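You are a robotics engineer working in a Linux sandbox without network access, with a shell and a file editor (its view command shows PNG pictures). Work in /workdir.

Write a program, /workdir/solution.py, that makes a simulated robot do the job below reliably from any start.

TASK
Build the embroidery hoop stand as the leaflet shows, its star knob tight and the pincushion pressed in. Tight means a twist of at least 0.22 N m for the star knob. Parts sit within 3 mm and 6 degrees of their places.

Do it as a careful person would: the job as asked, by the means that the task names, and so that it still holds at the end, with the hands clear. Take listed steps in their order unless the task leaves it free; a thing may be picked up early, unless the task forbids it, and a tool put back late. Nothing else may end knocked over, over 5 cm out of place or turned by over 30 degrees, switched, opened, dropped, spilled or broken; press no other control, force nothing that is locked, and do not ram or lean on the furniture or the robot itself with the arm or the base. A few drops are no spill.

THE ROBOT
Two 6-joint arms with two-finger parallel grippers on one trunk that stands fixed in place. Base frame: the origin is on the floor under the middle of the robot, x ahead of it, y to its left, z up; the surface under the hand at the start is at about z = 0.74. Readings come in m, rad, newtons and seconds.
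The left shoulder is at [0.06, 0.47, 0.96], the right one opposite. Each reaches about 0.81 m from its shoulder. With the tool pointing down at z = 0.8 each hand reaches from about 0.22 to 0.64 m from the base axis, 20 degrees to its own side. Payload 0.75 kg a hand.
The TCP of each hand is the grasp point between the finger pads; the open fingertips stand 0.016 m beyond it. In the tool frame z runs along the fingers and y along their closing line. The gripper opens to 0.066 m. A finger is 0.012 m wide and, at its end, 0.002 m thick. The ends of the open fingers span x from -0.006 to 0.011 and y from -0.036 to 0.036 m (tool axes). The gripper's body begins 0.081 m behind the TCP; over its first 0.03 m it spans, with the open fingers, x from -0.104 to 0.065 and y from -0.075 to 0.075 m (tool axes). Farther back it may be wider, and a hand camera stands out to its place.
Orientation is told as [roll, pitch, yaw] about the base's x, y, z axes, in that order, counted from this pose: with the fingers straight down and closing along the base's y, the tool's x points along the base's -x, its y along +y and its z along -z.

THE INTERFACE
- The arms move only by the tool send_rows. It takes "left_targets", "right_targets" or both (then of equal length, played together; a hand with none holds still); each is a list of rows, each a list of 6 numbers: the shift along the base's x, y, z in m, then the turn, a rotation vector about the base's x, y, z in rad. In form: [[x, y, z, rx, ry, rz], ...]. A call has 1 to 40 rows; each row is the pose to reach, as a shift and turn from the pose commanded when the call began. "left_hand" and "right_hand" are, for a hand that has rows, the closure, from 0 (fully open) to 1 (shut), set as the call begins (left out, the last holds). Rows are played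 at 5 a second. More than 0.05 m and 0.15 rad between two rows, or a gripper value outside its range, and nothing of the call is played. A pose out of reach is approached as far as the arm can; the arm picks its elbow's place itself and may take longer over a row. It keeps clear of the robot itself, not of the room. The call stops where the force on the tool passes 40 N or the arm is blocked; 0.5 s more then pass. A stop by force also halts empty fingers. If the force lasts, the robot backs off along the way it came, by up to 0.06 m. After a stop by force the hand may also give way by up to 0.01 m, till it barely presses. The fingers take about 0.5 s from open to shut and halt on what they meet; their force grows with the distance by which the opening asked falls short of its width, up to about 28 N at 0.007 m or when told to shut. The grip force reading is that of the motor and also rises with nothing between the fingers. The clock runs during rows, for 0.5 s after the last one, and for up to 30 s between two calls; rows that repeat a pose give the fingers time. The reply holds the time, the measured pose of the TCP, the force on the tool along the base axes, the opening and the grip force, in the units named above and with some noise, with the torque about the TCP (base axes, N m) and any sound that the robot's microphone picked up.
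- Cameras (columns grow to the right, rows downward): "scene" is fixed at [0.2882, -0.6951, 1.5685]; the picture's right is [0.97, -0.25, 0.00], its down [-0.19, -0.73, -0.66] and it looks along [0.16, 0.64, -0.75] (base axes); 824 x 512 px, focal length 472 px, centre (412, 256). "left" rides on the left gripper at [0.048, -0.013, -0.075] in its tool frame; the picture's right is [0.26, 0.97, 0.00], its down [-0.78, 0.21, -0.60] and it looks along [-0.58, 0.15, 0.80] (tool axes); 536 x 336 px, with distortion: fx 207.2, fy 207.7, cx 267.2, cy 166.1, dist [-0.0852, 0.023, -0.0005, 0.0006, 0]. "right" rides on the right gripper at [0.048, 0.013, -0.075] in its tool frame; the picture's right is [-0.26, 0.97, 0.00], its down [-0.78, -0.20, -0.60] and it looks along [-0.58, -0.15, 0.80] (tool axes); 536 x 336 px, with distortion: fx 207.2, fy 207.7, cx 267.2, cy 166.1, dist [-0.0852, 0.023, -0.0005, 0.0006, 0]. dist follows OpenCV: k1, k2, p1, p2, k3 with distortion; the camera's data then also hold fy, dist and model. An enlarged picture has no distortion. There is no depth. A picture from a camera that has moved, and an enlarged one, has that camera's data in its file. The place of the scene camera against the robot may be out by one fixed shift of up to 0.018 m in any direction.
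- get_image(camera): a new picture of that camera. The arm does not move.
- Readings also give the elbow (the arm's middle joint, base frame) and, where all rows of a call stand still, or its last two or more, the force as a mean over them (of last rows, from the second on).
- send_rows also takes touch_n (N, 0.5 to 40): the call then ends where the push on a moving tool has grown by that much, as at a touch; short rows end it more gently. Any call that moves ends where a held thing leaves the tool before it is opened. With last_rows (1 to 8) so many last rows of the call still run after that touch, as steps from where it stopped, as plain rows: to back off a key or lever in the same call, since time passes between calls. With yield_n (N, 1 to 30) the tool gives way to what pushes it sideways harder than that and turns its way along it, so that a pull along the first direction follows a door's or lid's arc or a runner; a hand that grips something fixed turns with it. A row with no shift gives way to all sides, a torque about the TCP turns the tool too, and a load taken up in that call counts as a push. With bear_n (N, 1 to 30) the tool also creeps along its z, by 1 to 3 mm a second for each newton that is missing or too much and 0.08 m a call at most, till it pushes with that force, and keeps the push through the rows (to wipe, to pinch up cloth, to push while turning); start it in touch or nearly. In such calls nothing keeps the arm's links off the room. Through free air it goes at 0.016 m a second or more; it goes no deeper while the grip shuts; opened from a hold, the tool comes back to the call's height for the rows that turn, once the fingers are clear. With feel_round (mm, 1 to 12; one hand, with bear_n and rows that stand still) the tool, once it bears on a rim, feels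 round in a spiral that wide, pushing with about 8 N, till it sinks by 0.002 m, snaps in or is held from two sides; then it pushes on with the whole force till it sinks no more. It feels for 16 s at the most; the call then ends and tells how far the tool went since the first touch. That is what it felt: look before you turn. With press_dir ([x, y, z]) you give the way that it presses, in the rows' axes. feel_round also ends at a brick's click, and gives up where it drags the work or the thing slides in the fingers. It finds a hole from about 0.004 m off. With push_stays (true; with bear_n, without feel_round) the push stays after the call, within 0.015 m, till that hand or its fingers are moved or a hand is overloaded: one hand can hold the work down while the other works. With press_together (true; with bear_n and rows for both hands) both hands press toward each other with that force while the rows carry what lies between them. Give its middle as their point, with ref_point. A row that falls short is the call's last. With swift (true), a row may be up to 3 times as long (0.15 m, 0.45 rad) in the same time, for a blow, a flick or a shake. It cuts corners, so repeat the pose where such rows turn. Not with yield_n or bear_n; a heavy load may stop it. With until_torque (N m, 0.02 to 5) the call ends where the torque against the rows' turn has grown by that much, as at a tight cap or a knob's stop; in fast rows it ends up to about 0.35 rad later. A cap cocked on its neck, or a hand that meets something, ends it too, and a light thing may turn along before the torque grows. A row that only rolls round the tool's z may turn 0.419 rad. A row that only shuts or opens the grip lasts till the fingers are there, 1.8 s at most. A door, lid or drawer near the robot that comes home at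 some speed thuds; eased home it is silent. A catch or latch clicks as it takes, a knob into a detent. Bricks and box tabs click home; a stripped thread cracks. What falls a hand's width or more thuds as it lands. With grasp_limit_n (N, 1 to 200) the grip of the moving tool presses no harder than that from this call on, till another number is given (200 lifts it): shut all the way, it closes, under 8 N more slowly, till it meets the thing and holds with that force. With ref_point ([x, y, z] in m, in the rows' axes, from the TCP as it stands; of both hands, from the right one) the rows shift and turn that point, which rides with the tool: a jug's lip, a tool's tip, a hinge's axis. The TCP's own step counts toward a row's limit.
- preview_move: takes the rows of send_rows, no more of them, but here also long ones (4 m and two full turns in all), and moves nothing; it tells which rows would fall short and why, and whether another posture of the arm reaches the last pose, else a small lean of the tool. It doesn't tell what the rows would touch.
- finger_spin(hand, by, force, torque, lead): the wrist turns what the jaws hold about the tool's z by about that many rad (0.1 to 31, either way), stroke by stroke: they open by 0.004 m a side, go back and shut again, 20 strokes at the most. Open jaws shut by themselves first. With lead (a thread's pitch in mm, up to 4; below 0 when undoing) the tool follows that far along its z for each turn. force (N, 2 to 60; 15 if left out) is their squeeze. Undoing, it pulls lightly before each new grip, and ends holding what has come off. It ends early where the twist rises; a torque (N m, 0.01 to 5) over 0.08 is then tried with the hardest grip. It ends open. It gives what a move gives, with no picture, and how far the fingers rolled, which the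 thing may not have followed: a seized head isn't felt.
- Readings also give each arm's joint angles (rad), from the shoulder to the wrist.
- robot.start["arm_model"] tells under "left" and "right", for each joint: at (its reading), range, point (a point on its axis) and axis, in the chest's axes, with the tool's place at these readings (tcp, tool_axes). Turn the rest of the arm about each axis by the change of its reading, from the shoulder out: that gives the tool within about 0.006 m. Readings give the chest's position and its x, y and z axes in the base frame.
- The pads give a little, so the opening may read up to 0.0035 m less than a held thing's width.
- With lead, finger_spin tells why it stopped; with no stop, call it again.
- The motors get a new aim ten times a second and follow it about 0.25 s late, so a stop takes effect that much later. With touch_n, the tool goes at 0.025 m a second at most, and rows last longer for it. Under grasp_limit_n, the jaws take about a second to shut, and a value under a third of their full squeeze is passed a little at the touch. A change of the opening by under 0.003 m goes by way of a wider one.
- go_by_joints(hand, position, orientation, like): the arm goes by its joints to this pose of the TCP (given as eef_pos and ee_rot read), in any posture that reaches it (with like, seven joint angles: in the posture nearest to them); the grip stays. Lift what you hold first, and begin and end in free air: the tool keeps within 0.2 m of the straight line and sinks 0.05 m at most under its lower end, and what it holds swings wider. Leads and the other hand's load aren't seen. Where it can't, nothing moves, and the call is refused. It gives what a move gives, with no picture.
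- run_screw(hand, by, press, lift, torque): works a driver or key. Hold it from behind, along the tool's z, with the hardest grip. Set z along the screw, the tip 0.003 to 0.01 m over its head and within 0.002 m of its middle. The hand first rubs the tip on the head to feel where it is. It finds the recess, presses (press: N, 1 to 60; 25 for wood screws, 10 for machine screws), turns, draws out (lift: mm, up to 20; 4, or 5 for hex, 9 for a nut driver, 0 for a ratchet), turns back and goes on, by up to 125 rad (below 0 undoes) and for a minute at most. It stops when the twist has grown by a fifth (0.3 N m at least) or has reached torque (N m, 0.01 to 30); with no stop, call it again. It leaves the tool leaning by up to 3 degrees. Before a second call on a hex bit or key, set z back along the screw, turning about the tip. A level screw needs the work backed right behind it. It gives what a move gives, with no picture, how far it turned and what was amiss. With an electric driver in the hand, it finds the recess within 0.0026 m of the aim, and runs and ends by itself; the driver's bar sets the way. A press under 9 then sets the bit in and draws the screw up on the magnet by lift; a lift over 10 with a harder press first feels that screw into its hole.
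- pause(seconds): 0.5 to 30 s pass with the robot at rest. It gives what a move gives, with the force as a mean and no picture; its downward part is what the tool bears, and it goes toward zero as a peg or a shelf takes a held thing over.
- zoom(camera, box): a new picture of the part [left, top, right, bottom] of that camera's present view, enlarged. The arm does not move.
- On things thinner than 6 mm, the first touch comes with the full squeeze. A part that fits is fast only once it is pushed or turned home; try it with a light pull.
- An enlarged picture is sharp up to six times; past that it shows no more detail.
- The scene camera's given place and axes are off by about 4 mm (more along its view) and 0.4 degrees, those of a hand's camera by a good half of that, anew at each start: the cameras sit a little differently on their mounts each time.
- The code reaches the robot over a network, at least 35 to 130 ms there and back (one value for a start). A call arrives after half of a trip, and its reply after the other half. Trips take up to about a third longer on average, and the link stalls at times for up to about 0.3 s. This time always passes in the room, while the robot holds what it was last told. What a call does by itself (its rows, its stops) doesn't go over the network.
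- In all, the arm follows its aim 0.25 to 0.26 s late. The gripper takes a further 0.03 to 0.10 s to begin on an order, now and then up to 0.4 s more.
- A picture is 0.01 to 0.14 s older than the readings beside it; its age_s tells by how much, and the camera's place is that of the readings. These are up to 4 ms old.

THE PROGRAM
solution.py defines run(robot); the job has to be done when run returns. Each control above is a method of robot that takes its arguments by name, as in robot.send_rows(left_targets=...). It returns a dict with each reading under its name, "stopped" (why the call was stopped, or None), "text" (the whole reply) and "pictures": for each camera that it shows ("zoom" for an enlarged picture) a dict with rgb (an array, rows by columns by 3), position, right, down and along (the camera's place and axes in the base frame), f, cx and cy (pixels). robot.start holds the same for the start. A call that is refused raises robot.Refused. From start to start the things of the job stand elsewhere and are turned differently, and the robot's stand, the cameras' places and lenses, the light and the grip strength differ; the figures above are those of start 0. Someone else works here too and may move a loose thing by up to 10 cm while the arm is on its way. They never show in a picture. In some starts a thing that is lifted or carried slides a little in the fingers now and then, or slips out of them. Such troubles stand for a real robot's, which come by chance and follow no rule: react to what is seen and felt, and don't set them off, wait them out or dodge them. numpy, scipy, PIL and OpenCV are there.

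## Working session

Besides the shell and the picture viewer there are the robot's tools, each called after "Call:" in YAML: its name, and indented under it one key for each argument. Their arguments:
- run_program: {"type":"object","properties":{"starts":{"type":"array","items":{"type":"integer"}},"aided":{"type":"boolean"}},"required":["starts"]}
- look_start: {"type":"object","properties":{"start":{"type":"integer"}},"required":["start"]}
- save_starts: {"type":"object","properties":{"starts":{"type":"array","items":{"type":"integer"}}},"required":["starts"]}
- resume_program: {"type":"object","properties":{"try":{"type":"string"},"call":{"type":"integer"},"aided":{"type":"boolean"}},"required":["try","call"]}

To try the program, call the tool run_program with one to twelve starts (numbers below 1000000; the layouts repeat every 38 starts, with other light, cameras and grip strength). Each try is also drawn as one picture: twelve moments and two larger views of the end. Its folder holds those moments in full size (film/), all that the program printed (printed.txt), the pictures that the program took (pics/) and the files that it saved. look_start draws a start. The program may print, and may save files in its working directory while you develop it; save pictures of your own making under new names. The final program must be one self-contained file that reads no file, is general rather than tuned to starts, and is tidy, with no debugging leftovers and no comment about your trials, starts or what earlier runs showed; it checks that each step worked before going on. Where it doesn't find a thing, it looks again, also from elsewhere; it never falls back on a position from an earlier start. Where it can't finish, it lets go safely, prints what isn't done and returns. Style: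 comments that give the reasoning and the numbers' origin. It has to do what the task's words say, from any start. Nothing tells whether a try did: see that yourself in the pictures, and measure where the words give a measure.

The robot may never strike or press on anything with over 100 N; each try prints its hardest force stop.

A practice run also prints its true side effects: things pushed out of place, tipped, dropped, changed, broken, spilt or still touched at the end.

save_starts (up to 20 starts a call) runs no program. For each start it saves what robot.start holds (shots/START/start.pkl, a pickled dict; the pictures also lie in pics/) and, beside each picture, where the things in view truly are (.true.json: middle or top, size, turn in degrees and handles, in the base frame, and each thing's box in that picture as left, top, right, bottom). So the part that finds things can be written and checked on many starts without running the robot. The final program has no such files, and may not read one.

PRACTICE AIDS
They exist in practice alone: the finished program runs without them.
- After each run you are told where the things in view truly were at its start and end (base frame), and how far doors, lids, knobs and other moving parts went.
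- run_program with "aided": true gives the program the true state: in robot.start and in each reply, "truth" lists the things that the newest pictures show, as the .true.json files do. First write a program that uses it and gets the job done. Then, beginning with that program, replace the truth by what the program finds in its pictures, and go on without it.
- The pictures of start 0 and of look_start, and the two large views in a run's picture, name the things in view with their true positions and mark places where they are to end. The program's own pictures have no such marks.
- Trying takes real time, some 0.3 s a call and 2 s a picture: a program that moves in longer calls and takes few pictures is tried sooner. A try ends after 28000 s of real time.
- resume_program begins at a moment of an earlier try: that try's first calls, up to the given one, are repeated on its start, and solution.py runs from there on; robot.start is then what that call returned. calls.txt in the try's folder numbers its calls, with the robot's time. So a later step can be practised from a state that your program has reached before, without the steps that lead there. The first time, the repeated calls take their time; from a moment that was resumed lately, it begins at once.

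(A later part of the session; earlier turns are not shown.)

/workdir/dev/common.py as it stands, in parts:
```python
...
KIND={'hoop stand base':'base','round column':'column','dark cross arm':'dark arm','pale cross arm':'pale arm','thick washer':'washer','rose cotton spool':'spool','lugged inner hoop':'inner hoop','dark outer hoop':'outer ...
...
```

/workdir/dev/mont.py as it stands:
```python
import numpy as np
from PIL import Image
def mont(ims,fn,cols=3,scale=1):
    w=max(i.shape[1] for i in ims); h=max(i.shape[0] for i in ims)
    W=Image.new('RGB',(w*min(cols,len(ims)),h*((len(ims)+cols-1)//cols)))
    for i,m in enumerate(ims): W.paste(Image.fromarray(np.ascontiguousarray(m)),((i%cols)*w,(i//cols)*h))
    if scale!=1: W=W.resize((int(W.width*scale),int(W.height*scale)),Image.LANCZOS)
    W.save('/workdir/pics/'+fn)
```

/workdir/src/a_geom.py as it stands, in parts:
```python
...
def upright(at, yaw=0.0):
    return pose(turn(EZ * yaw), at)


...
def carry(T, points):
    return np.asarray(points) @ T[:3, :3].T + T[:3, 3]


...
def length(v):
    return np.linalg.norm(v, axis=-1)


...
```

```bash
cd /workdir && cat src/d_vision.py dev/lib0.py dev/common.py
```

```text
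# ---------------------------------------------------------------- fitting shapes to pictures

def camera_pose(picture):
    axes = np.column_stack([picture["right"], picture["down"], picture["along"]])
    u, _, vt = np.linalg.svd(axes)
    return pose(u @ vt, picture["position"])


def sample(image, uv):
    """Bilinear values at (rows, columns, 2) places; pixel centres lie at half numbers."""
    uv = (uv - 0.5).astype(np.float32)
    return cv2.remap(image, uv[..., 0], uv[..., 1], cv2.INTER_LINEAR, borderMode=cv2.BORDER_CONSTANT)


class View:
    """An enlarged (so undistorted) picture and the camera body that took it."""

    # Log brightness and two log colour ratios. The ratios count more, as shadows
    # and wood grain hardly change them.
    CHANNELS = np.array([[1 / 3, 1 / 3, 1 / 3], [1.3, -1.3, 0], [0, 1.0, -1.0]], np.float32)

    def __init__(self, picture, camera):
        self.rgb, self.camera = picture["rgb"], camera
        self.f, self.c = picture["f"], np.array([picture["cx"], picture["cy"]])
        self.size = np.array(self.rgb.shape[1::-1])
        self.image = cv2.transform(np.log(self.rgb.astype(np.float32) + 30), self.CHANNELS)
        self._slopes, self._fields = {}, []

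    def slopes(self, level):
        """The picture's gradient across and down, at 1 / 2**level of its size."""
        if level not in self._slopes:
            w, h = self.size >> level
            image = cv2.resize(self.image[:h << level, :w << level], (w, h), interpolation=cv2.INTER_AREA)
            image = cv2.GaussianBlur(image, (0, 0), 0.6 if level else 0.9)
            self._slopes[level] = [cv2.Sobel(image, -1, dx, 1 - dx, scale=1 / 8) for dx in (1, 0)]
        return self._slopes[level]

    def field(self, level):
        """Edge directions (as doubled angles), smeared over about 2**level pixels."""
        if not self._fields:
            gx, gy = self.slopes(0)
            power = (gx * gx + gy * gy).sum(2, keepdims=True) + 0.02 ** 2
            self._fields.append(np.dstack([(gx * gx - gy * gy).sum(2), 2 * (gx * gy).sum(2)]) / power)
        while len(self._fields) <= level:
            w, h = self.size >> len(self._fields)
            blurred = cv2.GaussianBlur(self._fields[-1], (0, 0), 1.4)[:2 * h, :2 * w]
            self._fields.append(1.6 * cv2.resize(blurred, (w, h), interpolation=cv2.INTER_AREA))
        return self._fields[level]

    def agreement(self, uv, normal, blur):
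        """How well edges with these normals agree with the picture within blur pixels of uv."""
        level = int(np.clip(np.log2(blur) + 0.5, 0, 5))
        found = sample(self.field(level), uv / 2 ** level)
        nx, ny = normal[..., 0], normal[..., 1]
        return np.clip(found[..., 0] * (nx * nx - ny * ny) + found[..., 1] * 2 * nx * ny, -0.3, 1)

    def project(self, P):
        Q = carry(inverse(self.camera.T), P)
        depth = np.maximum(Q[..., 2], 1 * MM)
        return self.c + self.f * Q[..., :2] / depth[..., None], depth

    def holds(self, uv):
        return ((uv > 3) & (uv < self.size - 3)).all(-1)

    def hidden(self, P, blockers):
        hidden = np.zeros(len(P), bool)
        for body in blockers:
            back = inverse(body.T)
            live = np.flatnonzero(~hidden)
            hidden[live] = body.shape.hides(carry(back, P[live]), carry(back, self.camera.T[:3, 3]), body.margin)
        return hidden


class Trace:
    """The visible edge points of one body in one view, and the edges found near them."""

    def __init__(self, view, body, blockers):
        self.view, self.body = view, body
        T = body.T
        edges = body.shape.edges(carry(inverse(T), view.camera.T[:3, 3]))
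        edges = edges[view.holds(view.project(carry(T, edges[:, :3]))[0])]
        starts = carry(T, edges[:, :3] + 0.2 * MM * edges[:, 6:9])
        self.edges = edges[~view.hidden(starts, [body] + [b for b in blockers if b is not body])]
        self.locate()

    def locate(self):
        view, T = self.view, self.body.T
        self.uv, depth = view.project(carry(T, self.edges[:, :3]))
        along = view.project(carry(T, self.edges[:, :3] + 0.1 * MM * self.edges[:, 3:6]))[0] - self.uv
        self.normal = unit(along)[:, ::-1] * [1, -1]
        self.scale = view.f / depth
        # Points closer together than 6 px tell nothing new, and inner creases
        # are fainter and less sharply placed than outlines.
        spacing = length(along) * self.body.shape.spacing / (0.1 * MM)
        self.share = np.minimum(spacing / 6, 1) * np.where(self.edges[:, 9] > 0, 1, 0.4)

    def look(self, reach):
        """Find the edges in the picture within reach (m) across each point."""
        view = self.view
        self.locate()
        self.reach = np.maximum(reach * self.scale, 2.5)
        level = int(np.clip(np.log2(np.median(self.reach) / 5), 0, 3))
        n = min(int(self.reach.max()) >> level, 16) + 2
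        steps = np.arange(-n, n + 1)
        places = self.uv[:, None] / 2 ** level + steps[:, None] * self.normal[:, None]
        gx, gy = (sample(g, places) for g in view.slopes(level))
        nx, ny = self.normal.T[..., None, None]
        slope = length(gx * nx + gy * ny)
        before, here, after = slope[:, :-2], slope[:, 1:-1], slope[:, 2:]
        clear = np.maximum(here - 1.2 * length(gx * ny - gy * nx)[:, 1:-1], 0)
        peak = (here > before) & (here >= after)
        # Grain and noise have slopes of about 0.01 a pixel, real edges 0.03 and more.
        # Sharpening leaves faint echoes beside a strong edge.
        floor = np.maximum(0.02, 0.35 * clear.max(1, keepdims=True))
        self.strength = peak * clear ** 2 / (clear ** 2 + floor ** 2)
        fine = 0.5 * (after - before) / np.maximum(2 * here - before - after, 1e-9)
        self.offset = (steps[1:-1] + np.clip(fine, -0.5, 0.5)) * 2 ** level

    def match(self, tightness):
        """Points in the room, their distance (px) from the likeliest edge, and its credit."""
        P = carry(self.body.T, self.edges[:, :3])
        moved = ((self.view.project(P)[0] - self.uv) * self.normal).sum(1)
        gap = self.offset - moved[:, None]
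        width = np.maximum(self.reach * tightness, 1.0)[:, None]
        credit = self.strength * np.exp(-0.5 * (gap / width) ** 2)
        best = np.arange(len(P)), credit.argmax(1)
        return P, gap[best], credit[best]

    def pull(self, P):
        """How a shift of each point in the room moves it across its edge (px per m)."""
        C = self.view.camera.T
        Q = carry(inverse(C), P)
        inward = -(self.normal * Q[:, :2]).sum(1) / Q[:, 2]
        return (np.c_[self.normal, inward] * (self.view.f / Q[:, 2:])) @ C[:3, :3].T


def spread(shift, tilt, yaw=None, height=None):
    """Standard deviations (mm, degrees) of a pose as a twist."""
    return np.r_[np.array([shift, shift, shift if height is None else height]) * MM,
                 np.array([tilt, tilt, tilt if yaw is None else yaw]) * DEG]


class Fit:
    """Moves the free bodies until the seen bodies' edges lie on those in the pictures.

    free maps each body that may move (a part, a hand, a camera) to the spread of
    its pose, in its parent's axes; reaches are the search widths (mm), coarse to
    fine. Afterwards support() tells how well each body was borne out.
    """

    def __init__(self, views, seen, free, blockers=(), reaches=(5, 2.5, 1.2, 0.6), priors=None):
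        self.free = free
        self.priors = {body: body.local for body in free} | (priors or {})
        self.slot = {body: slice(6 * i, 6 * i + 6) for i, body in enumerate(free)}
        for i, reach in enumerate(reaches):
            if i == 0 or i == len(reaches) - 2:
                traces = [Trace(view, body, blockers) for view in views for body in seen]
                self.traces = [trace for trace in traces if len(trace.edges) > 3]
            for trace in self.traces:
                trace.look(reach * MM)
            for tightness in (0.7, 0.45, 0.3) if free else ():
                self._step(tightness)

    def _rows(self, trace, tightness):
        P, gap, credit = trace.match(tightness)
        pull = trace.pull(P)
        J = np.zeros((len(P), 6 * len(self.free)))
        for sign, chain in ((1, trace.body.chain()), (-1, trace.view.camera.chain())):
            for body in chain:
                if body in self.free:
                    axes = body.parent.T[:3, :3] if body.parent else np.eye(3)
                    J[:, self.slot[body]] += sign * np.c_[pull @ axes, np.cross(P - body.T[:3, 3], pull) @ axes]
        # An edge is good to 0.4 px and a model to 0.1 mm, and neighbours err alike,
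        # so about six points count as one measurement.
        variance = 6 * (0.4 ** 2 + (0.1 * MM * trace.scale) ** 2 + (0.15 * trace.reach * tightness) ** 2)
        return J, gap, trace.share * credit / variance

    def _step(self, tightness):
        stiffness = 1 / np.concatenate(list(self.free.values())) ** 2
        self.information = np.diag(stiffness)
        drive = stiffness * np.concatenate([twist_between(b.local, self.priors[b]) for b in self.free])
        for trace in self.traces:
            J, gap, weight = self._rows(trace, tightness)
            self.information += J.T @ (J * weight[:, None])
            drive += J.T @ (gap * weight)
        step = np.linalg.solve(self.information, drive)
        for body in self.free:
            body.local = nudged(body.local, step[self.slot[body]])

    def support(self, *bodies, view=None):
        """(share of the bodies' visible edges that was found, how many points that is)."""
        found = total = 0.0
        for trace in self.traces:
            if trace.body in bodies and view in (None, trace.view):
                found += trace.share @ trace.match(0.6)[2]
                total += trace.share.sum()
        return found / max(total, 1.0), found

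    def covariance(self, body):
        return np.linalg.inv(self.information)[self.slot[body], self.slot[body]]


def search(views, seen, body, sigma, blockers=(), blurs=(3, 3, 1.5, 1.5, 0.8)):
    """Move one body to where the seen edges agree best with the pictures.

    Fit only finds the nearest agreement; this tries poses all over the spread
    sigma and breeds the best of them, looking ever more sharply (blurs, mm).
    """
    axes = body.parent.T[:3, :3] if body.parent else np.eye(3)
    groups = []
    for view, other in itertools.product(views, seen):
        sign = (body in other.chain()) - (body in view.camera.chain())
        trace = Trace(view, other, blockers) if sign else None
        if trace and len(trace.edges) > 3:
            every = len(trace.edges) // 120 + 1
            P = carry(other.T, trace.edges[::every, :3])
            motions = [np.broadcast_to(a, P.shape) for a in axes.T] + [np.cross(a, P - body.T[:3, 3]) for a in axes.T]
            uv = trace.uv[::every]
            J = np.array([(view.project(P + sign * 1e-5 * m)[0] - uv).ravel() * 1e5 for m in motions])
            groups.append((view, uv, J, trace.normal[::every], trace.share[::every] * every, np.median(trace.scale)))
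    if not groups:
        return
    total = sum(group[4].sum() for group in groups)
    rng = np.random.default_rng(0)
    tries = rng.normal(size=(2500, 6)) * rng.uniform(0, 1.3, (2500, 1))
    for blur in blurs:
        merit = sum(view.agreement(uv + (tries * sigma @ J).reshape(len(tries), -1, 2), normal, blur * MM * scale)
                    @ share for view, uv, J, normal, share, scale in groups) / total
        best = tries[np.argsort(0.003 * (tries ** 2).sum(1) - merit)[:40]]
        a, b, c = rng.integers(len(best), size=(3, 800))
        size = rng.uniform(0, 0.6, (800, 1))
        tries = np.vstack([best, best[a] + size * (best[b] - best[c] + 0.15 * blur * rng.normal(size=(800, 6)))])
    body.local = nudged(body.local, best[0] * sigma)


import numpy as np, time, pickle, cv2
from scipy.spatial.transform import Rotation as Rot
np.set_printoptions(precision=4, suppress=True, linewidth=200)
LOG=open('log.txt','a') if __name__!='lib0' else None
def log(*a): print(*a,file=LOG,flush=True)
def rv(v): return Rot.from_rotvec(v).as_matrix()
def lg(R): return Rot.from_matrix(R).as_rotvec()
def Rz(a): return rv([0,0,a])
def Ry(a): return rv([0,a,0])
def Rx(a): return rv([a,0,0])
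def pose(R=None,p=(0,0,0)):
    T=np.eye(4); T[:3,3]=p
    if R is not None: T[:3,:3]=R
    return T
DOWN=np.diag([-1.,1,-1])
L1,L2,L3,OFF=0.30585,0.3,0.1997,0.196
SG={'left':-1,'right':1}
def sh(side): return np.array([0.06,-0.47*SG[side],0.96])
def fk(side,q):
    s=SG[side]; A=Rz(s*q[0])
    R=A@Ry(q[1]+q[2])@Rz(s*q[3])@Ry(q[4])@Rz(s*q[5])
    p=sh(side)+A@(Ry(q[1]+OFF)[:,2]*L1+Ry(q[1]+q[2])[:,2]*L2)+R[:,2]*L3
    return pose(R,p)
def ik(side,T):
    s=SG[side]; w=T[:3,3]-T[:3,2]*L3-sh(side)
    az=np.arctan2(w[1],w[0]); d=np.linalg.norm(w)
    c=(d*d-L1*L1-L2*L2)/(2*L1*L2)
    if abs(c)>1: return None
    e=np.arccos(c); a=np.arctan2(np.hypot(w[0],w[1]),w[2])-np.arctan2(L2*np.sin(e),L1+L2*c)
    M=(Rz(az)@Ry(a+e)).T@T[:3,:3]
    return np.array([s*az,a-OFF,e+OFF,s*np.arctan2(M[1,2],M[0,2]),np.arccos(np.clip(M[2,2],-1,1)),s*np.arctan2(M[2,1],-M[2,0])])
def read(r,side): return pose(Rot.from_euler('xyz',r[side+'_ee_rot']).as_matrix()@DOWN,r[side+'_eef_pos'])
def joints(r,side): return np.array(r[side+'_joint angles'])[[0,1,3,4,5,6]]
def tool(p,az,tilt,spin=0):
    return pose(Rz(az)@Ry(-tilt)@DOWN@Rz(spin),p)
class Arm:
    def __init__(s,robot,side):
        s.robot,s.side=robot,side; s.r=robot.start; s.cmd=read(s.r,side)
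    def rows(s,Ts,hand=None,**k):
        for i in range(0,len(Ts),40):
            c=Ts[i:i+40]
            rows=[list(T[:3,3]-s.cmd[:3,3])+list(lg(T[:3,:3]@s.cmd[:3,:3].T)) for T in c]
            kw={s.side+'_targets':rows}
            if hand is not None: kw[s.side+'_hand']=hand
            s.r=s.robot.send_rows(**kw,**k); s.cmd=c[-1].copy()
            if s.r['stopped']: log('STOP',s.r['stopped']); s.cmd=read(s.r,s.side); break
        return s.r
    def line(s,T,step=0.04,ast=0.14,hold=0,**k):
        d=T[:3,3]-s.cmd[:3,3]; w=lg(T[:3,:3]@s.cmd[:3,:3].T)
        n=int(max(np.linalg.norm(d)/step,np.linalg.norm(w)/ast))+1
        return s.rows([pose(rv(w*i/n)@s.cmd[:3,:3],s.cmd[:3,3]+d*i/n) for i in range(1,n+1)]+[T]*hold,**k)
    def via(s,T,z=0.93,**k):
        A=s.cmd.copy(); B=T.copy()
        if A[2,3]<z: A[2,3]=z; s.line(A)
        if B[2,3]<z: B[2,3]=z; s.line(B)
        return s.line(T,hold=1,**k)
    def az(s,p): d=np.array(p)-sh(s.side); return np.arctan2(d[1],d[0])
    @property
    def T(s): return read(s.r,s.side)
    def state(s): r=s.r; d=s.side; return 't %.1f p %s err %s F %s T %s w %.4f g %.1f'%(r['time_s'],np.round(s.T[:3,3]*1e3,1),np.round((s.T-s.cmd)[:3,3]*1e3,1),r[d+'_wrist_force'],r[d+'_torque'],r[d+'_gripper_width'],r[d+'_gripper_force'])
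def proj(pic,P):
    d=np.array(P)-pic['position']; x=d@pic['right']/(d@pic['along']); y=d@pic['down']/(d@pic['along'])
    if 'dist' in pic:
        k=pic['dist']; r2=x*x+y*y; m=1+k[0]*r2+k[1]*r2*r2; x,y=x*m,y*m
    return np.array([pic['cx']+pic['f']*x,pic['cy']+pic['f']*y]),d@pic['along']
def zoom_at(robot,cam,P,rad):
    full=robot.get_image(camera=cam)['pictures'][cam]
    (u,v),z=proj(full,P); h=max(full['f']*rad/z,full['rgb'].shape[0]/12); w=h*1.6
    H,W=full['rgb'].shape[:2]
    return full,robot.zoom(camera=cam,box=[int(max(0,u-w)),int(max(0,v-h)),int(min(W,u+w)),int(min(H,v+h))])['pictures']['zoom']
import pickle,sys,time,inspect,glob,os
for f in sorted(glob.glob('/workdir/src/*.py')): exec(compile(open(f).read(),f,'exec'))
from mont import mont; from draw import draw
np.set_printoptions(precision=2,suppress=True,linewidth=200)
KIND={'hoop stand base':'base','round column':'column','dark cross arm':'dark arm','pale cross arm':'pale arm','thick washer':'washer','rose cotton spool':'spool','lugged inner hoop':'inner hoop','dark outer hoop':'outer hoop','hoop leg':'leg','star knob':'knob','pincushion':'pincushion','hoop parts board':'board','leg parts board':'board'}
def true_body(t):
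    T=upright([t['centre'][0],t['centre'][1],t['foot_top_z'][0]],t['yaw']*DEG)
    if t['name']=='dark outer hoop': T=T@upright([0,-5.5*MM,0],np.pi)
    return Body(KIND[t['name']],SHAPES[KIND[t['name']]],T)
```

```bash
cd /workdir && cat dev/cal3.py dev/mont.py dev/draw.py dev/plot.py dev/e4.py; ls pics runs/006_start18 runs/009_start16; cat shots/18/pics/000_scene.true.json | head -c 3500
```

```text
from common import *
import lib0
res=pickle.load(open('cal2.pkl','rb'))
def jac(side,q):
    T=lib0.fk(side,q); return np.array([twist_between(T,lib0.fk(side,q+1e-6*e))/1e-6 for e in np.eye(6)]).T
def feats(x,mount,which):
    side=x['side']; T=x['Cr']@inverse(mount); q=lib0.ik(side,T); J=jac(side,q); R=T[:3,:3]; p=T[:3,3]-lib0.sh(side)
    F={}
    F['off']=J*2*DEG
    F['base']=np.c_[np.vstack([np.eye(3),np.zeros((3,3))])*5*MM,np.array([np.r_[np.cross(a,p),a] for a in (EX,EY)]).T*.5*DEG]
    F['tool']=np.block([[R*5*MM,np.zeros((3,3))],[np.zeros((3,3)),R*1*DEG]])
    up=np.sin(q[1]+.196); fo=np.sin(q[1]+q[2]); w=np.cross(R[:,2],-EZ)@J[3:]
    F['sag']=np.c_[J[:,1]*up,J[:,1]*fo,J[:,2]*fo,J[:,3]*w[3],J[:,4]*w[4]]*1*DEG
    F['gain']=J*(q-[.7,.2,1.6,0,1.1,0])*.01
    F['sin']=np.c_[J*np.sin(q),J*np.cos(q)]*.01
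    F['sin2']=np.c_[J*np.sin(2*q),J*np.cos(2*q)]*.005
    F['play']=J*np.tanh((lib0.ik(side,x['cmd'])-q)/.003)*.003
    return np.hstack([F[k] for k in which]), twist_between(T,x['C']@inverse(mount))
for s,rows in res.items():
  for side in ('right','left'):
    X=[x for x in rows if x['side']==side and x['kind']=='rand' and x['sup'][0]>.55]
    mount=nudged(X[0]['mount'],np.mean([twist_between(X[0]['mount'],x['mount']) for x in X],0))
    print(s,side,len(X),'mount',mount[:3,3]*1e3,'sd',np.std([twist_between(mount,x['mount']) for x in X],0)/spread(1,1), 'meas sd',np.median([np.sqrt(np.diag(x['cov'])) for x in X],0)/spread(1,1))
    for which in (['off','tool'],['off','base','tool'],['off','base','tool','sag'],['off','base','tool','sag','play'],['off','base','tool','sag','gain'],['off','base','tool','sag','sin','sin2','play']):
        D=[feats(x,mount,which) for x in X]; W=[np.linalg.inv(x['cov']+np.diag(spread(.3,.05)**2)) for x in X]
        H=np.eye(D[0][0].shape[1])+sum(A.T@w@A for (A,y),w in zip(D,W)); th=np.linalg.solve(H,sum(A.T@w@y for (A,y),w in zip(D,W)))
        r=np.array([y-A@th for A,y in D])/spread(1,1); print('  ',np.sqrt((r**2).mean(0)),which)
        if which[-2:]==['sag','play']: print('     ',th)
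import matplotlib
import numpy as np
from PIL import Image
def mont(ims,fn,cols=3,scale=1):
    w=max(i.shape[1] for i in ims); h=max(i.shape[0] for i in ims)
    W=Image.new('RGB',(w*min(cols,len(ims)),h*((len(ims)+cols-1)//cols)))
    for i,m in enumerate(ims): W.paste(Image.fromarray(np.ascontiguousarray(m)),((i%cols)*w,(i//cols)*h))
    if scale!=1: W=W.resize((int(W.width*scale),int(W.height*scale)),Image.LANCZOS)
    W.save('/workdir/pics/'+fn)
import numpy as np, cv2
def draw(view,traces,k=1,crop=False,size=None):
    m=cv2.resize(view.rgb,None,fx=k,fy=k,interpolation=cv2.INTER_CUBIC); m=(255*(m/255.)**.7).astype('uint8'); al=[]
    for t in traces:
        if t.view is not view: continue
        P,gap,cr=t.match(0.6); uv=view.project(P)[0]; al.append(uv*k)
        for (u,v),c in zip(uv,cr): cv2.circle(m,(int((u*k-.5)*16),int((v*k-.5)*16)),14,(0,255,0) if c>.4 else (0,120,255),-1,cv2.LINE_AA,4)
    if crop and al:
        al=np.vstack(al); c=(al.min(0)+al.max(0))/2; h=(al.max(0)-al.min(0)).max()/2*1.15+10
        m=cv2.getRectSubPix(m,(int(2*h),int(2*h)),tuple(c))
        if size: m=cv2.resize(m,(size,size),interpolation=cv2.INTER_AREA)
    if view.camera.T[2,1]>0: m=m[::-1,::-1]
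    return m
import numpy as np, cv2
def plot(series,w=600,h=250,title=''):
    m=np.full((h,w,3),255,'uint8'); xs=np.concatenate([s[0] for s in series]); ys=np.concatenate([s[1] for s in series])
    x0,x1,y0,y1=xs.min(),xs.max(),ys.min(),ys.max()+1e-9
    for (x,y),c in zip(series,[(0,0,255),(255,0,0),(0,150,0),(0,0,0),(200,120,0),(150,0,150)]):
        P=np.c_[10+(np.array(x)-x0)/(x1-x0)*(w-20),h-10-(np.array(y)-y0)/(y1-y0)*(h-30)].astype(np.int32)
        cv2.polylines(m,[P],False,c,1,cv2.LINE_AA)
        for p in P: cv2.circle(m,tuple(int(v) for v in p),1,c,-1)
    cv2.putText(m,f'{title} y {y0:.1f}..{y1:.1f} x {x0:.1f}..{x1:.1f}',(5,14),0,.45,(0,0,0),1,cv2.LINE_AA); return m
def run(robot):
    R,L=Arm(robot,'right'),Arm(robot,'left')
    L.via(tool([0.25,0.65,1.05],0.6,0))
    a=R; out=[]
    def rec(kind): out.append((kind,a.r['time_s'],ik(a.side,a.cmd),joints(a.r,a.side),a.cmd[:3,3],a.T[:3,3],a.r['right_wrist_force'],a.r['right_torque'],ik(a.side,a.T)))
    p=[.43,-.08,.9]; T=tool(p,a.az(p),.25); a.line(T); q0=ik(a.side,T); rec('hold')
    for i in range(10): a.r=robot.pause(seconds=.5); rec('hold')
    for i in range(10): a.rows([T]); rec('hold')
    amp=np.array([.5,1,-1,1,1,1])*1e-3
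    for x in list(range(50))+list(range(50,0,-1)):
        a.rows([fk(a.side,q0+amp*x)]); rec('ramp')
    pickle.dump(out,open('d.pkl','wb'))
    rng=np.random.default_rng(0)
    band=np.array([6.3,14.5,12,3,2,3])*1e-3
    for name,A,seq in [('d1',band+np.array([3,6,6,10,10,10])*1e-3,[1,-1,.9,-.9,.8,-.8,.7,-.7,.6,-.6,.5,-.5,.3,-.3,0]),('d2',band*1.5+np.array([3,6,6,12,12,12])*1e-3,list(np.linspace(1,.2,29)*(-1)**np.arange(29))+[0])]:
      for i in range(12):
        q=q0+rng.normal(size=6)*.005
        a.rows([fk(a.side,q+A*x*[1,1,-1,1,1,1]) for x in seq]); rec(name)
    pickle.dump(out,open('d.pkl','wb'))
pics:
a.png
leaf.png
parts.png
st0.png
st1.png

runs/006_start18:
calls.txt
d.pkl
film
film.png
log.txt
pics
printed.txt
solution.py

runs/009_start16:
calls.txt
d.pkl
film
film.png
log.txt
pics
printed.txt
solution.py
{"time_s": 0.0, "things": [{"name": "hoop stand base", "centre": [0.484, -0.008, 0.785], "size": [0.23, 0.15, 0.091], "yaw": 3.0, "tilt": 0, "foot_top_z": [0.74, 0.831], "box": [335, 234, 500, 330]}, {"name": "round column", "centre": [0.316, -0.084, 0.758], "size": [0.042, 0.04, 0.036], "yaw": -60.0, "tilt": 0, "foot_top_z": [0.74, 0.776], "box": [300, 308, 331, 346]}, {"name": "dark cross arm", "centre": [0.402, 0.231, 0.763], "size": [0.152, 0.032, 0.014], "yaw": -90.0, "tilt": 0, "foot_top_z": [0.756, 0.77], "box": [327, 174, 357, 227]}, {"name": "pale cross arm", "centre": [0.339, 0.23, 0.763], "size": [0.152, 0.032, 0.014], "yaw": -90.0, "tilt": 0, "foot_top_z": [0.756, 0.77], "box": [302, 196, 322, 232]}, {"name": "thick washer", "centre": [0.35, -0.205, 0.759], "size": [0.028, 0.027, 0.006], "yaw": -171.0, "tilt": 0, "foot_top_z": [0.756, 0.762], "box": [342, 375, 363, 394]}, {"name": "rose cotton spool", "centre": [0.343, -0.307, 0.776], "size":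 [0.027, 0.025, 0.04], "yaw": -36.0, "tilt": 0, "foot_top_z": [0.756, 0.796], "box": [347, 422, 371, 460]}, {"name": "lugged inner hoop", "centre": [0.562, 0.217, 0.764], "size": [0.161, 0.161, 0.017], "yaw": 91.0, "tilt": 0, "foot_top_z": [0.756, 0.773], "box": [384, 167, 469, 220]}, {"name": "dark outer hoop", "centre": [0.539, -0.269, 0.763], "size": [0.166, 0.177, 0.014], "yaw": -140.0, "tilt": 0, "foot_top_z": [0.756, 0.77], "box": [436, 342, 568, 449]}, {"name": "hoop leg", "centre": [0.42, -0.175, 0.791], "size": [0.014, 0.014, 0.092], "yaw": -90.0, "tilt": 0, "foot_top_z": [0.745, 0.837], "box": [393, 318, 404, 364]}, {"name": "hoop leg", "centre": [0.42, -0.235, 0.791], "size": [0.014, 0.014, 0.092], "yaw": -90.0, "tilt": 0, "foot_top_z": [0.745, 0.837], "box": [403, 350, 414, 398]}, {"name": "hoop leg", "centre": [0.42, -0.295, 0.791], "size": [0.014, 0.014, 0.092], "yaw": -90.0, "tilt": 0, "foot_top_z": [0.745, 0.837], "box": [414, 387, 426, 435]}, {"name": "hoop leg", "centre": [0.42, -0.355, 0.791], "size": [0.014, 0.014, 0.092], "yaw": -90.0, "tilt": 0, "foot_top_z": [0.745, 0.837], "box": [426, 427, 439, 477]}, {"name": "star knob", "centre": [0.318, 0.001, 0.751], "size": [0.038, 0.038, 0.022], "yaw": 41.0, "tilt": 0, "foot_top_z": [0.74, 0.762], "box": [297, 280, 323, 303]}, {"name": "pincushion", "centre": [0.535, -0.265, 0.768], "size": [0.041, 0.041, 0.043], "yaw": -90.0, "tilt": 0, "foot_top_z": [0.746, 0.789], "box": [483, 372, 515, 406]}, {"name": "hoop parts board", "centre": [0.467, 0.231, 0.748], "size": [0.24, 0.3, 0.016], "yaw": -90.0, "tilt": 0, "foot_top_z": [0.74, 0.756], "box": [290, 157, 472, 254]}, {"name": "leg parts board", "centre": [0.48, -0.265, 0.755], "size": [0.24, 0.3, 0.031], "yaw": -90.0, "tilt": 0, "foot_top_z": [0.74, 0.771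], "box": [332, 321, 605, 512]}]}
```

View /workdir/start0/pics/000_scene.png

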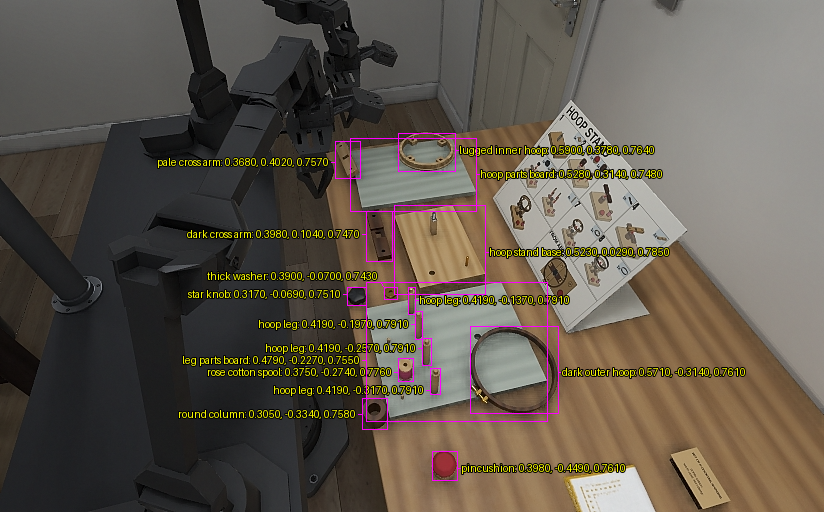

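View /workdir/pics/leaf.png

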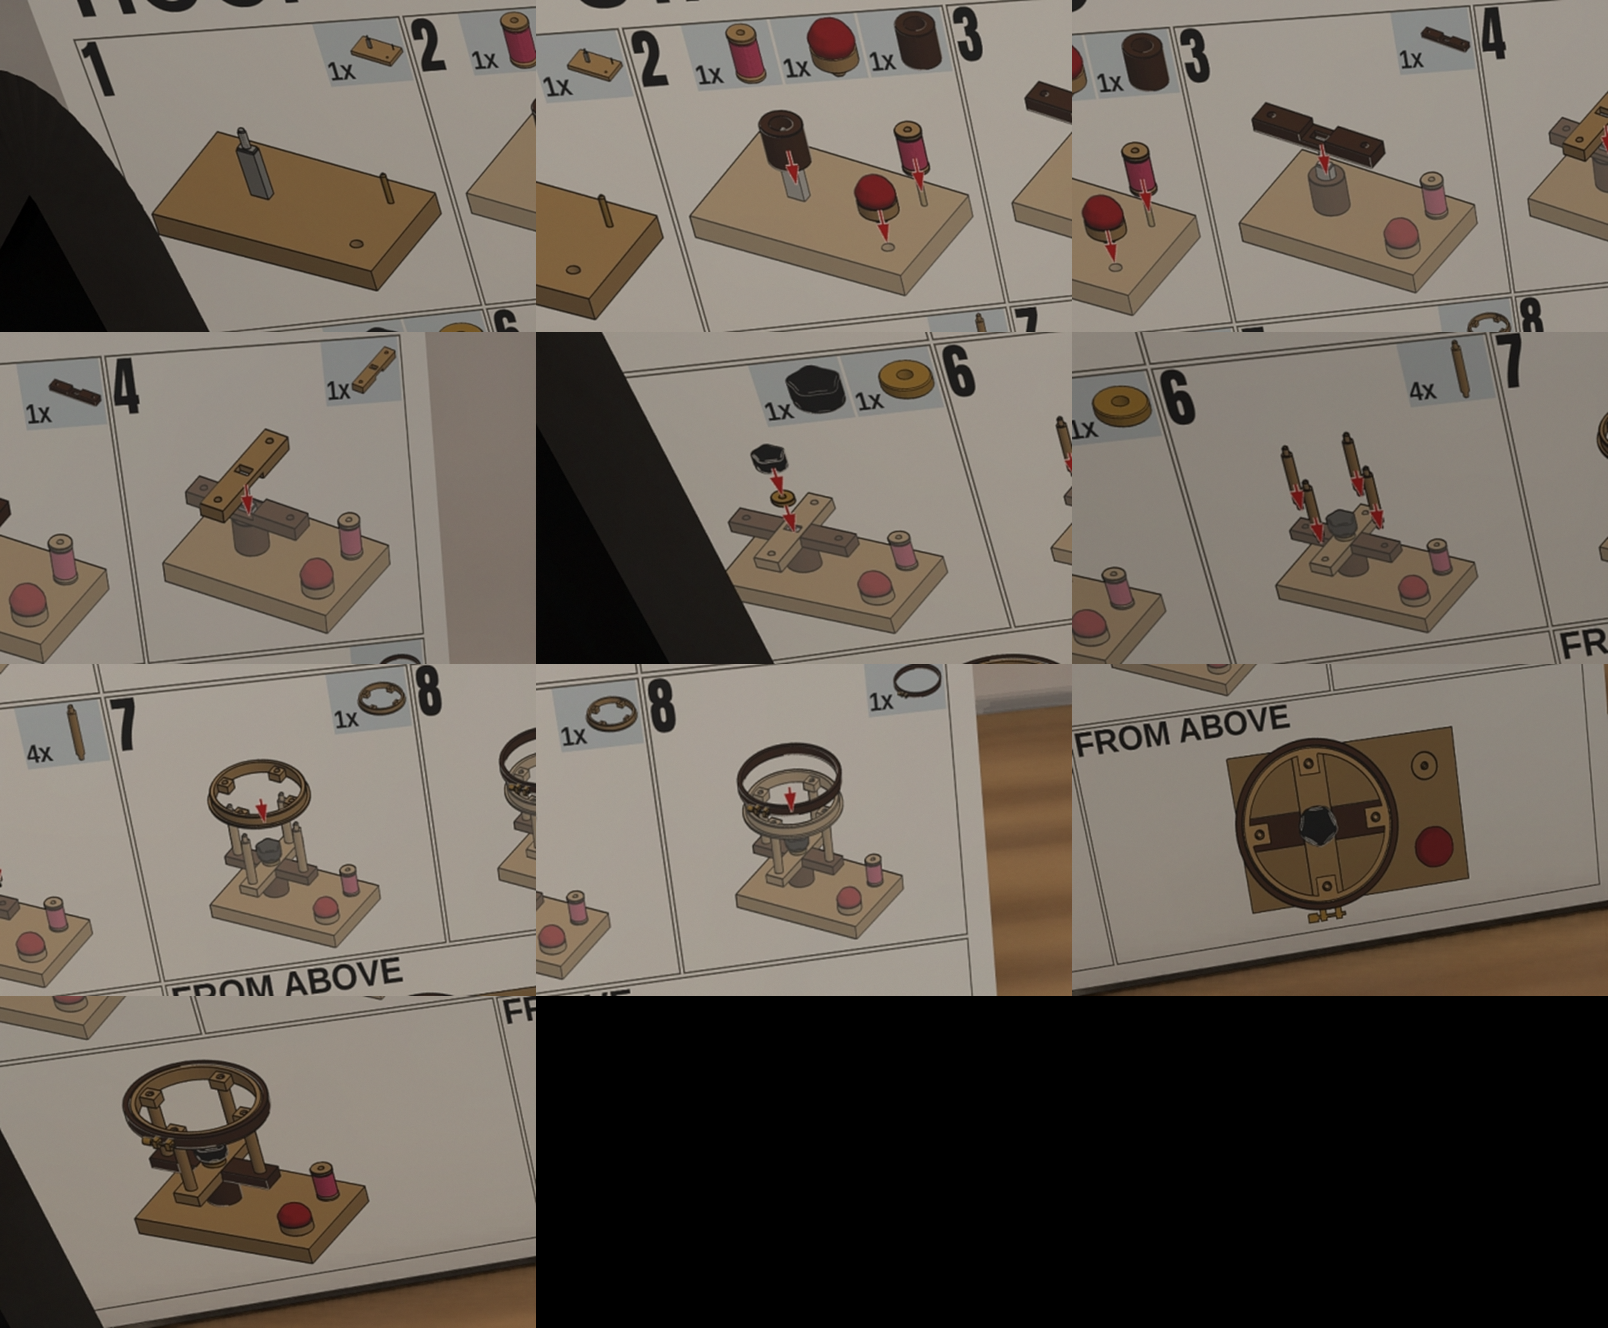

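```bash
cd /workdir/dev && cat > top.py <<'EOF'
from common import *
import json
def truth(s):
    d={}
    out=[]
    for cam in ('scene','left','right'):
        for t in json.load(open(f'/workdir/shots/{s}/pics/000_{cam}.true.json'))['things']:
            k=(t['name'],tuple(t['centre']))
            if k not in d: d[k]=t; out.append(t)
    return out
if __name__=='__main__':
  ims=[]
  for s in range(20):
    m=np.full((250,400,3),255,'uint8'); k=350
    px=lambda P:np.c_[200-np.array(P)[...,1].ravel()*k, 250-(np.array(P)[...,0].ravel()-.15)*k].astype(np.int32)
    for y in (.47,-.47):
        cv2.circle(m,tuple(int(v) for v in px([.06,y])[0]),int(.59*k),(150,150,255),1,cv2.LINE_AA)
    tr=truth(s)
    for t in sorted(tr,key=lambda t:-t['size'][0]):
        T=upright(t['centre'],t['yaw']*DEG); a,b=np.array(t['size'][:2])/2
        kind=KIND.get(t['name'],'other')
        col={'board':(0,160,0),'base':(200,130,0),'dark arm':(80,40,0),'pale arm':(220,180,90),'column':(90,50,20),'washer':(200,200,0),'spool':(255,100,180),'knob':(0,0,0),'pincushion':(255,0,0),'leg':(200,130,0),'inner hoop':(220,180,90),'outer hoop':(80,40,0)}.get(kind,(120,120,120))
        if kind in('board','base','dark arm','pale arm','other'): cv2.polylines(m,[px(carry(T,[[a,b,0],[-a,b,0],[-a,-b,0],[a,-b,0]]))],True,col,1,cv2.LINE_AA)
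        else: cv2.circle(m,tuple(int(v) for v in px(t['centre'])[0]),int(a*k),col,1 if 'hoop' in kind else -1,cv2.LINE_AA)
        if kind=='base':
            for p,c in ((POST,(0,0,255)),(PIN,(255,100,180)),(SOCKET,(255,0,0))): cv2.drawMarker(m,tuple(int(v) for v in px(carry(T,np.r_[p,0]*MM))[0]),c,0,7)
            P=carry(T,np.r_[POST,0]*MM); print(s,'post',P[:2],'yaw',t['yaw'],'dL %.2f dR %.2f'%(length(P[:2]-[.06,.47]),length(P[:2]-[.06,-.47])),len(tr))
        if t['tilt']>3: cv2.putText(m,str(t['tilt']),tuple(int(v) for v in px(t['centre'])[0]+[6,0]),0,.35,(0,0,255),1,cv2.LINE_AA)
    cv2.putText(m,str(s),(5,18),0,.6,(0,0,0),1,cv2.LINE_AA); m[0]=m[:,0]=0; ims.append(m)
  mont(ims,'a.png',4)
EOF
python top.py
```

```text
0 post [0.52 0.06] yaw -89.0 dL 0.62 dR 0.71 16
1 post [ 0.49 -0.03] yaw -89.0 dL 0.66 dR 0.62 16
2 post [ 0.59 -0.04] yaw -123.0 dL 0.74 dR 0.68 16
3 post [0.52 0.04] yaw -90.0 dL 0.63 dR 0.69 16
4 post [ 0.55 -0.07] yaw 174.0 dL 0.73 dR 0.64 16
5 post [0.52 0.02] yaw -97.0 dL 0.64 dR 0.67 16
6 post [0.51 0.07] yaw -90.0 dL 0.60 dR 0.70 16
7 post [0.51 0.07] yaw -90.0 dL 0.60 dR 0.70 16
8 post [0.44 0.09] yaw 94.0 dL 0.54 dR 0.68 16
9 post [ 0.56 -0.04] yaw 162.0 dL 0.72 dR 0.66 16
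10 post [0.5 0. ] yaw 7.0 dL 0.64 dR 0.65 16
11 post [0.6  0.16] yaw -89.0 dL 0.62 dR 0.83 16
12 post [0.45 0.04] yaw 6.0 dL 0.58 dR 0.64 16
13 post [0.49 0.05] yaw -22.0 dL 0.60 dR 0.67 16
14 post [0.58 0.01] yaw -171.0 dL 0.69 dR 0.71 16
15 post [0.51 0.06] yaw -88.0 dL 0.61 dR 0.70 16
16 post [0.5  0.01] yaw -95.0 dL 0.64 dR 0.66 15
17 post [0.48 0.04] yaw -103.0 dL 0.60 dR 0.66 16
18 post [ 0.45 -0.01] yaw 3.0 dL 0.62 dR 0.60 16
19 post [0.47 0.02] yaw -8.0 dL 0.61 dR 0.64 16
```

View /workdir/pics/a.png

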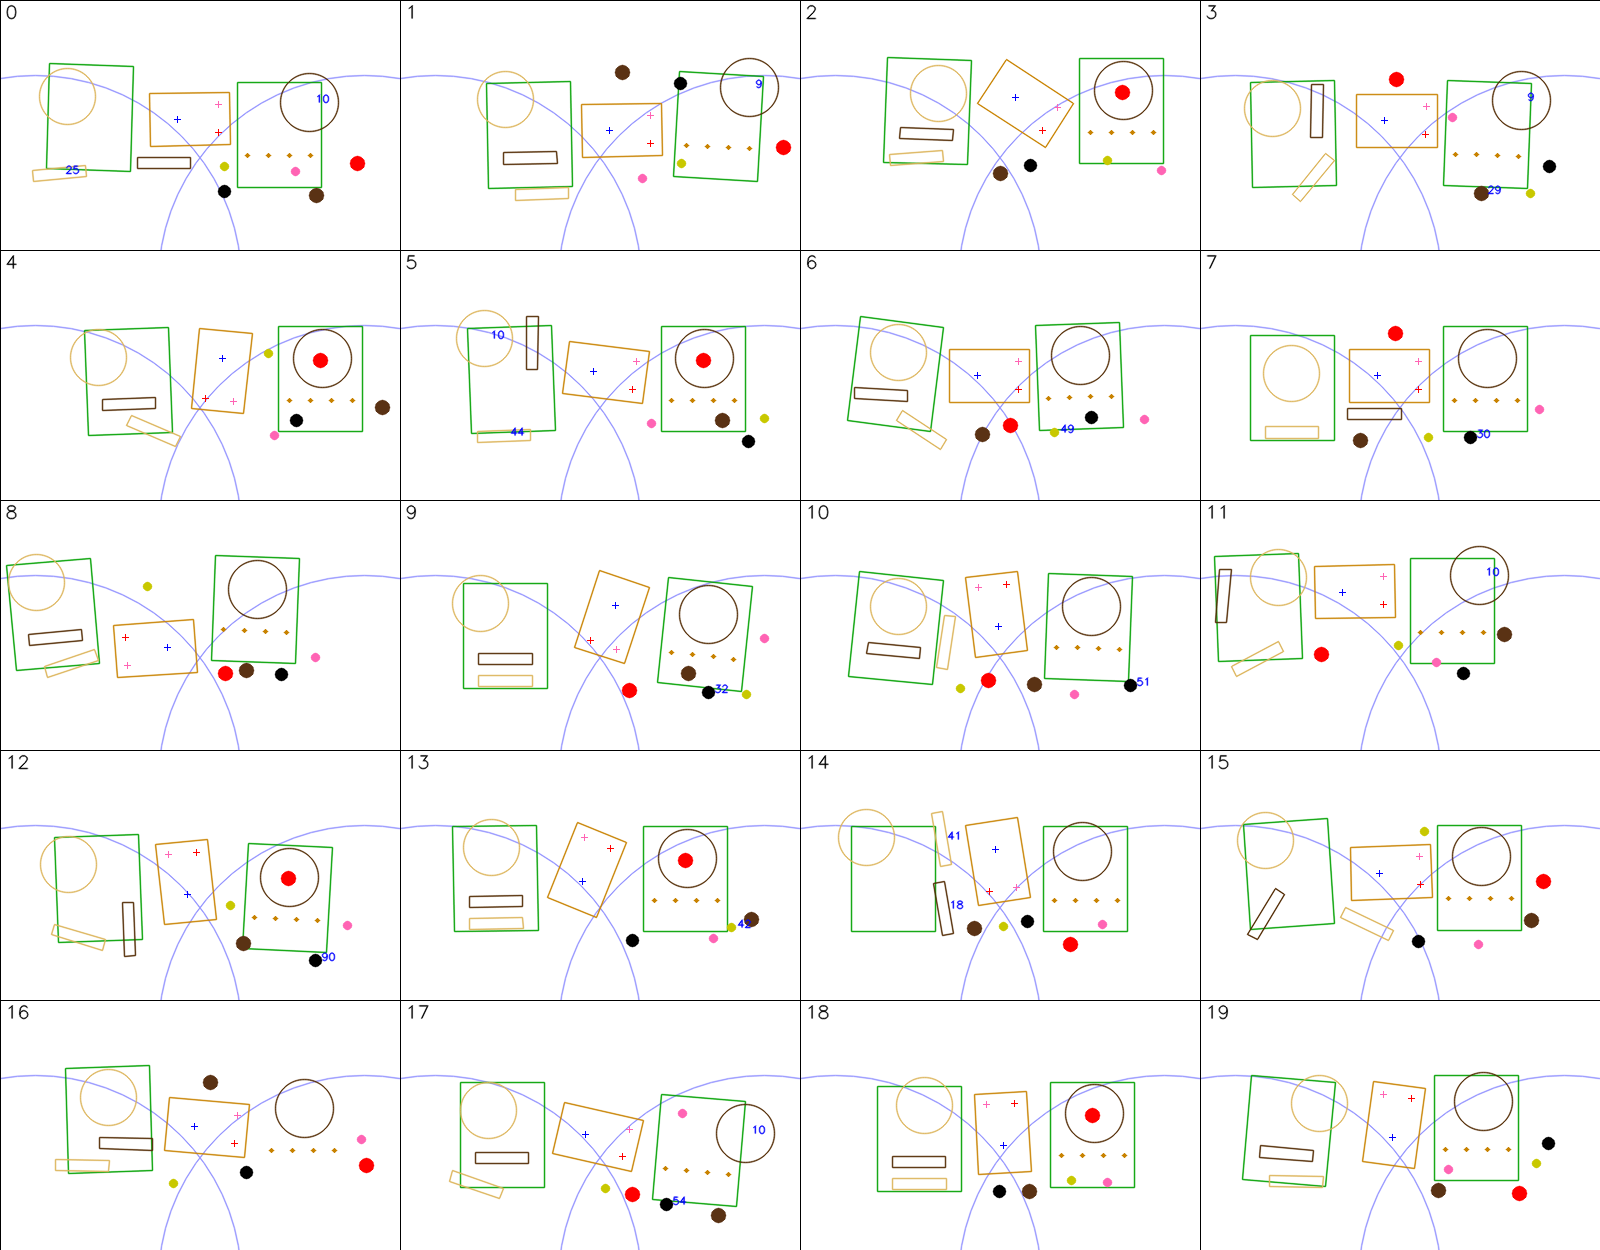

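```bash
cd /workdir/dev && cat e2.py && cat > t.py <<'EOF'
from common import *
d=pickle.load(open('../runs/006_start18/d.pkl','rb'))
G=[x for x in d if x.get('name')=='grip']
print(len(G),G[0].keys())
for g in G: print(g['T'][:3].round(2).tolist(),g['w'])
mont([g['zoom']['rgb'] for g in G][:6],'a.png',3,.6)
EOF
python t.py
```

```text
def run(robot):
    tr={t['name']:t for t in robot.start['truth']}
    R,L=Arm(robot,'right'),Arm(robot,'left')
    out=[]
    R.via(tool([0.2,-0.75,1.0],-0.6,0)); L.via(tool([0.2,0.25,1.1],-0.6,0))
    for t in robot.get_image(camera='scene')['truth']:
        rad=max(t['size'])*0.5
        f,z=zoom_at(robot,'scene',t['centre'],rad); out.append(dict(name=t['name'],truth=t,zoom=z))
        if t['name']=='hoop stand base':
            for d in ([-.04,0,.0],[.085,0,-.02]):
                f,z=zoom_at(robot,'scene',np.array(t['centre'])+Rz(np.radians(t['yaw']))@d,.02); out.append(dict(name=t['name'],truth=t,zoom=z))
    # gripper seen by the other hand
    L.via(tool([0.33,0.1,1.05],-1.2,1.0))
    for spin in (0,0.6,1.2,1.8,2.4,-0.6,-1.2):
      for g in (0,1):
        R.via(tool([0.37,-0.1,1.0],1.0,0,spin),hand=g)
        f,z=zoom_at(robot,'left',[0.37,-0.1,1.05],.085); f2,z2=zoom_at(robot,'scene',[0.37,-0.1,1.08],.12)
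        out.append(dict(name='grip',zoom=z,scene=z2,own=robot.zoom(camera='right',box=[0,0,536,336])['pictures']['zoom'],T=R.T,w=R.r['right_gripper_width']))
    pickle.dump(out,open('d.pkl','wb'))
14 dict_keys(['name', 'zoom', 'scene', 'own', 'T', 'w'])
[[-0.55, -0.84, -0.02, 0.37], [-0.84, 0.55, 0.01, -0.1], [0.01, 0.02, -1.0, 1.0]] 0.0662
[[-0.55, -0.84, -0.02, 0.37], [-0.84, 0.55, 0.0, -0.1], [0.01, 0.02, -1.0, 1.0]] 0.0
[[-0.92, -0.39, -0.01, 0.37], [-0.39, 0.92, 0.01, -0.1], [0.01, 0.01, -1.0, 1.0]] 0.0653
[[-0.92, -0.39, -0.01, 0.37], [-0.39, 0.92, 0.01, -0.1], [0.01, 0.01, -1.0, 1.0]] 0.0
[[-0.98, 0.2, 0.0, 0.37], [0.2, 0.98, -0.01, -0.1], [-0.0, -0.0, -1.0, 1.0]] 0.0658
[[-0.98, 0.2, 0.0, 0.37], [0.2, 0.98, -0.01, -0.1], [-0.0, -0.0, -1.0, 1.0]] 0.0002
[[-0.7, 0.72, 0.01, 0.37], [0.72, 0.7, -0.02, -0.1], [-0.02, -0.01, -1.0, 1.0]] 0.0658
[[-0.7, 0.72, 0.01, 0.37], [0.72, 0.7, -0.02, -0.1], [-0.02, -0.0, -1.0, 1.0]] 0.0
[[-0.17, 0.99, 0.01, 0.37], [0.98, 0.17, -0.03, -0.1], [-0.03, 0.0, -1.0, 1.0]] 0.0661
[[-0.17, 0.99, 0.01, 0.37], [0.99, 0.17, -0.03, -0.1], [-0.03, 0.0, -1.0, 1.0]] 0.0
[[0.02, -1.0, -0.03, 0.37], [-1.0, -0.02, -0.0, -0.1], [0.0, 0.03, -1.0, 1.0]] 0.066
[[0.02, -1.0, -0.03, 0.37], [-1.0, -0.02, -0.0, -0.1], [0.0, 0.03, -1.0, 1.0]] 0.0
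[[0.58, -0.81, -0.04, 0.37], [-0.81, -0.58, -0.02, -0.1], [-0.01, 0.04, -1.0, 1.0]] 0.066
[[0.58, -0.81, -0.04, 0.37], [-0.81, -0.58, -0.02, -0.1], [-0.01, 0.04, -1.0, 1.0]] 0.0
```

```bash
cd /workdir/dev && cat > t.py <<'EOF'
from common import *
d=pickle.load(open('../runs/006_start18/d.pkl','rb'))
G=[x for x in d if x.get('name')=='grip']
g=lambda m:(255*(m/255.)**.55).astype('uint8')
mont([g(G[i]['zoom']['rgb'][::-1,::-1]) for i in (0,4,5,6,10,12)]+[g(G[0]['own']['rgb']),g(G[1]['own']['rgb']),g(cv2.resize(G[6]['scene']['rgb'],(536,332)))],'a.png',3,1)
EOF
python t.py
```

```text
(no output)
```

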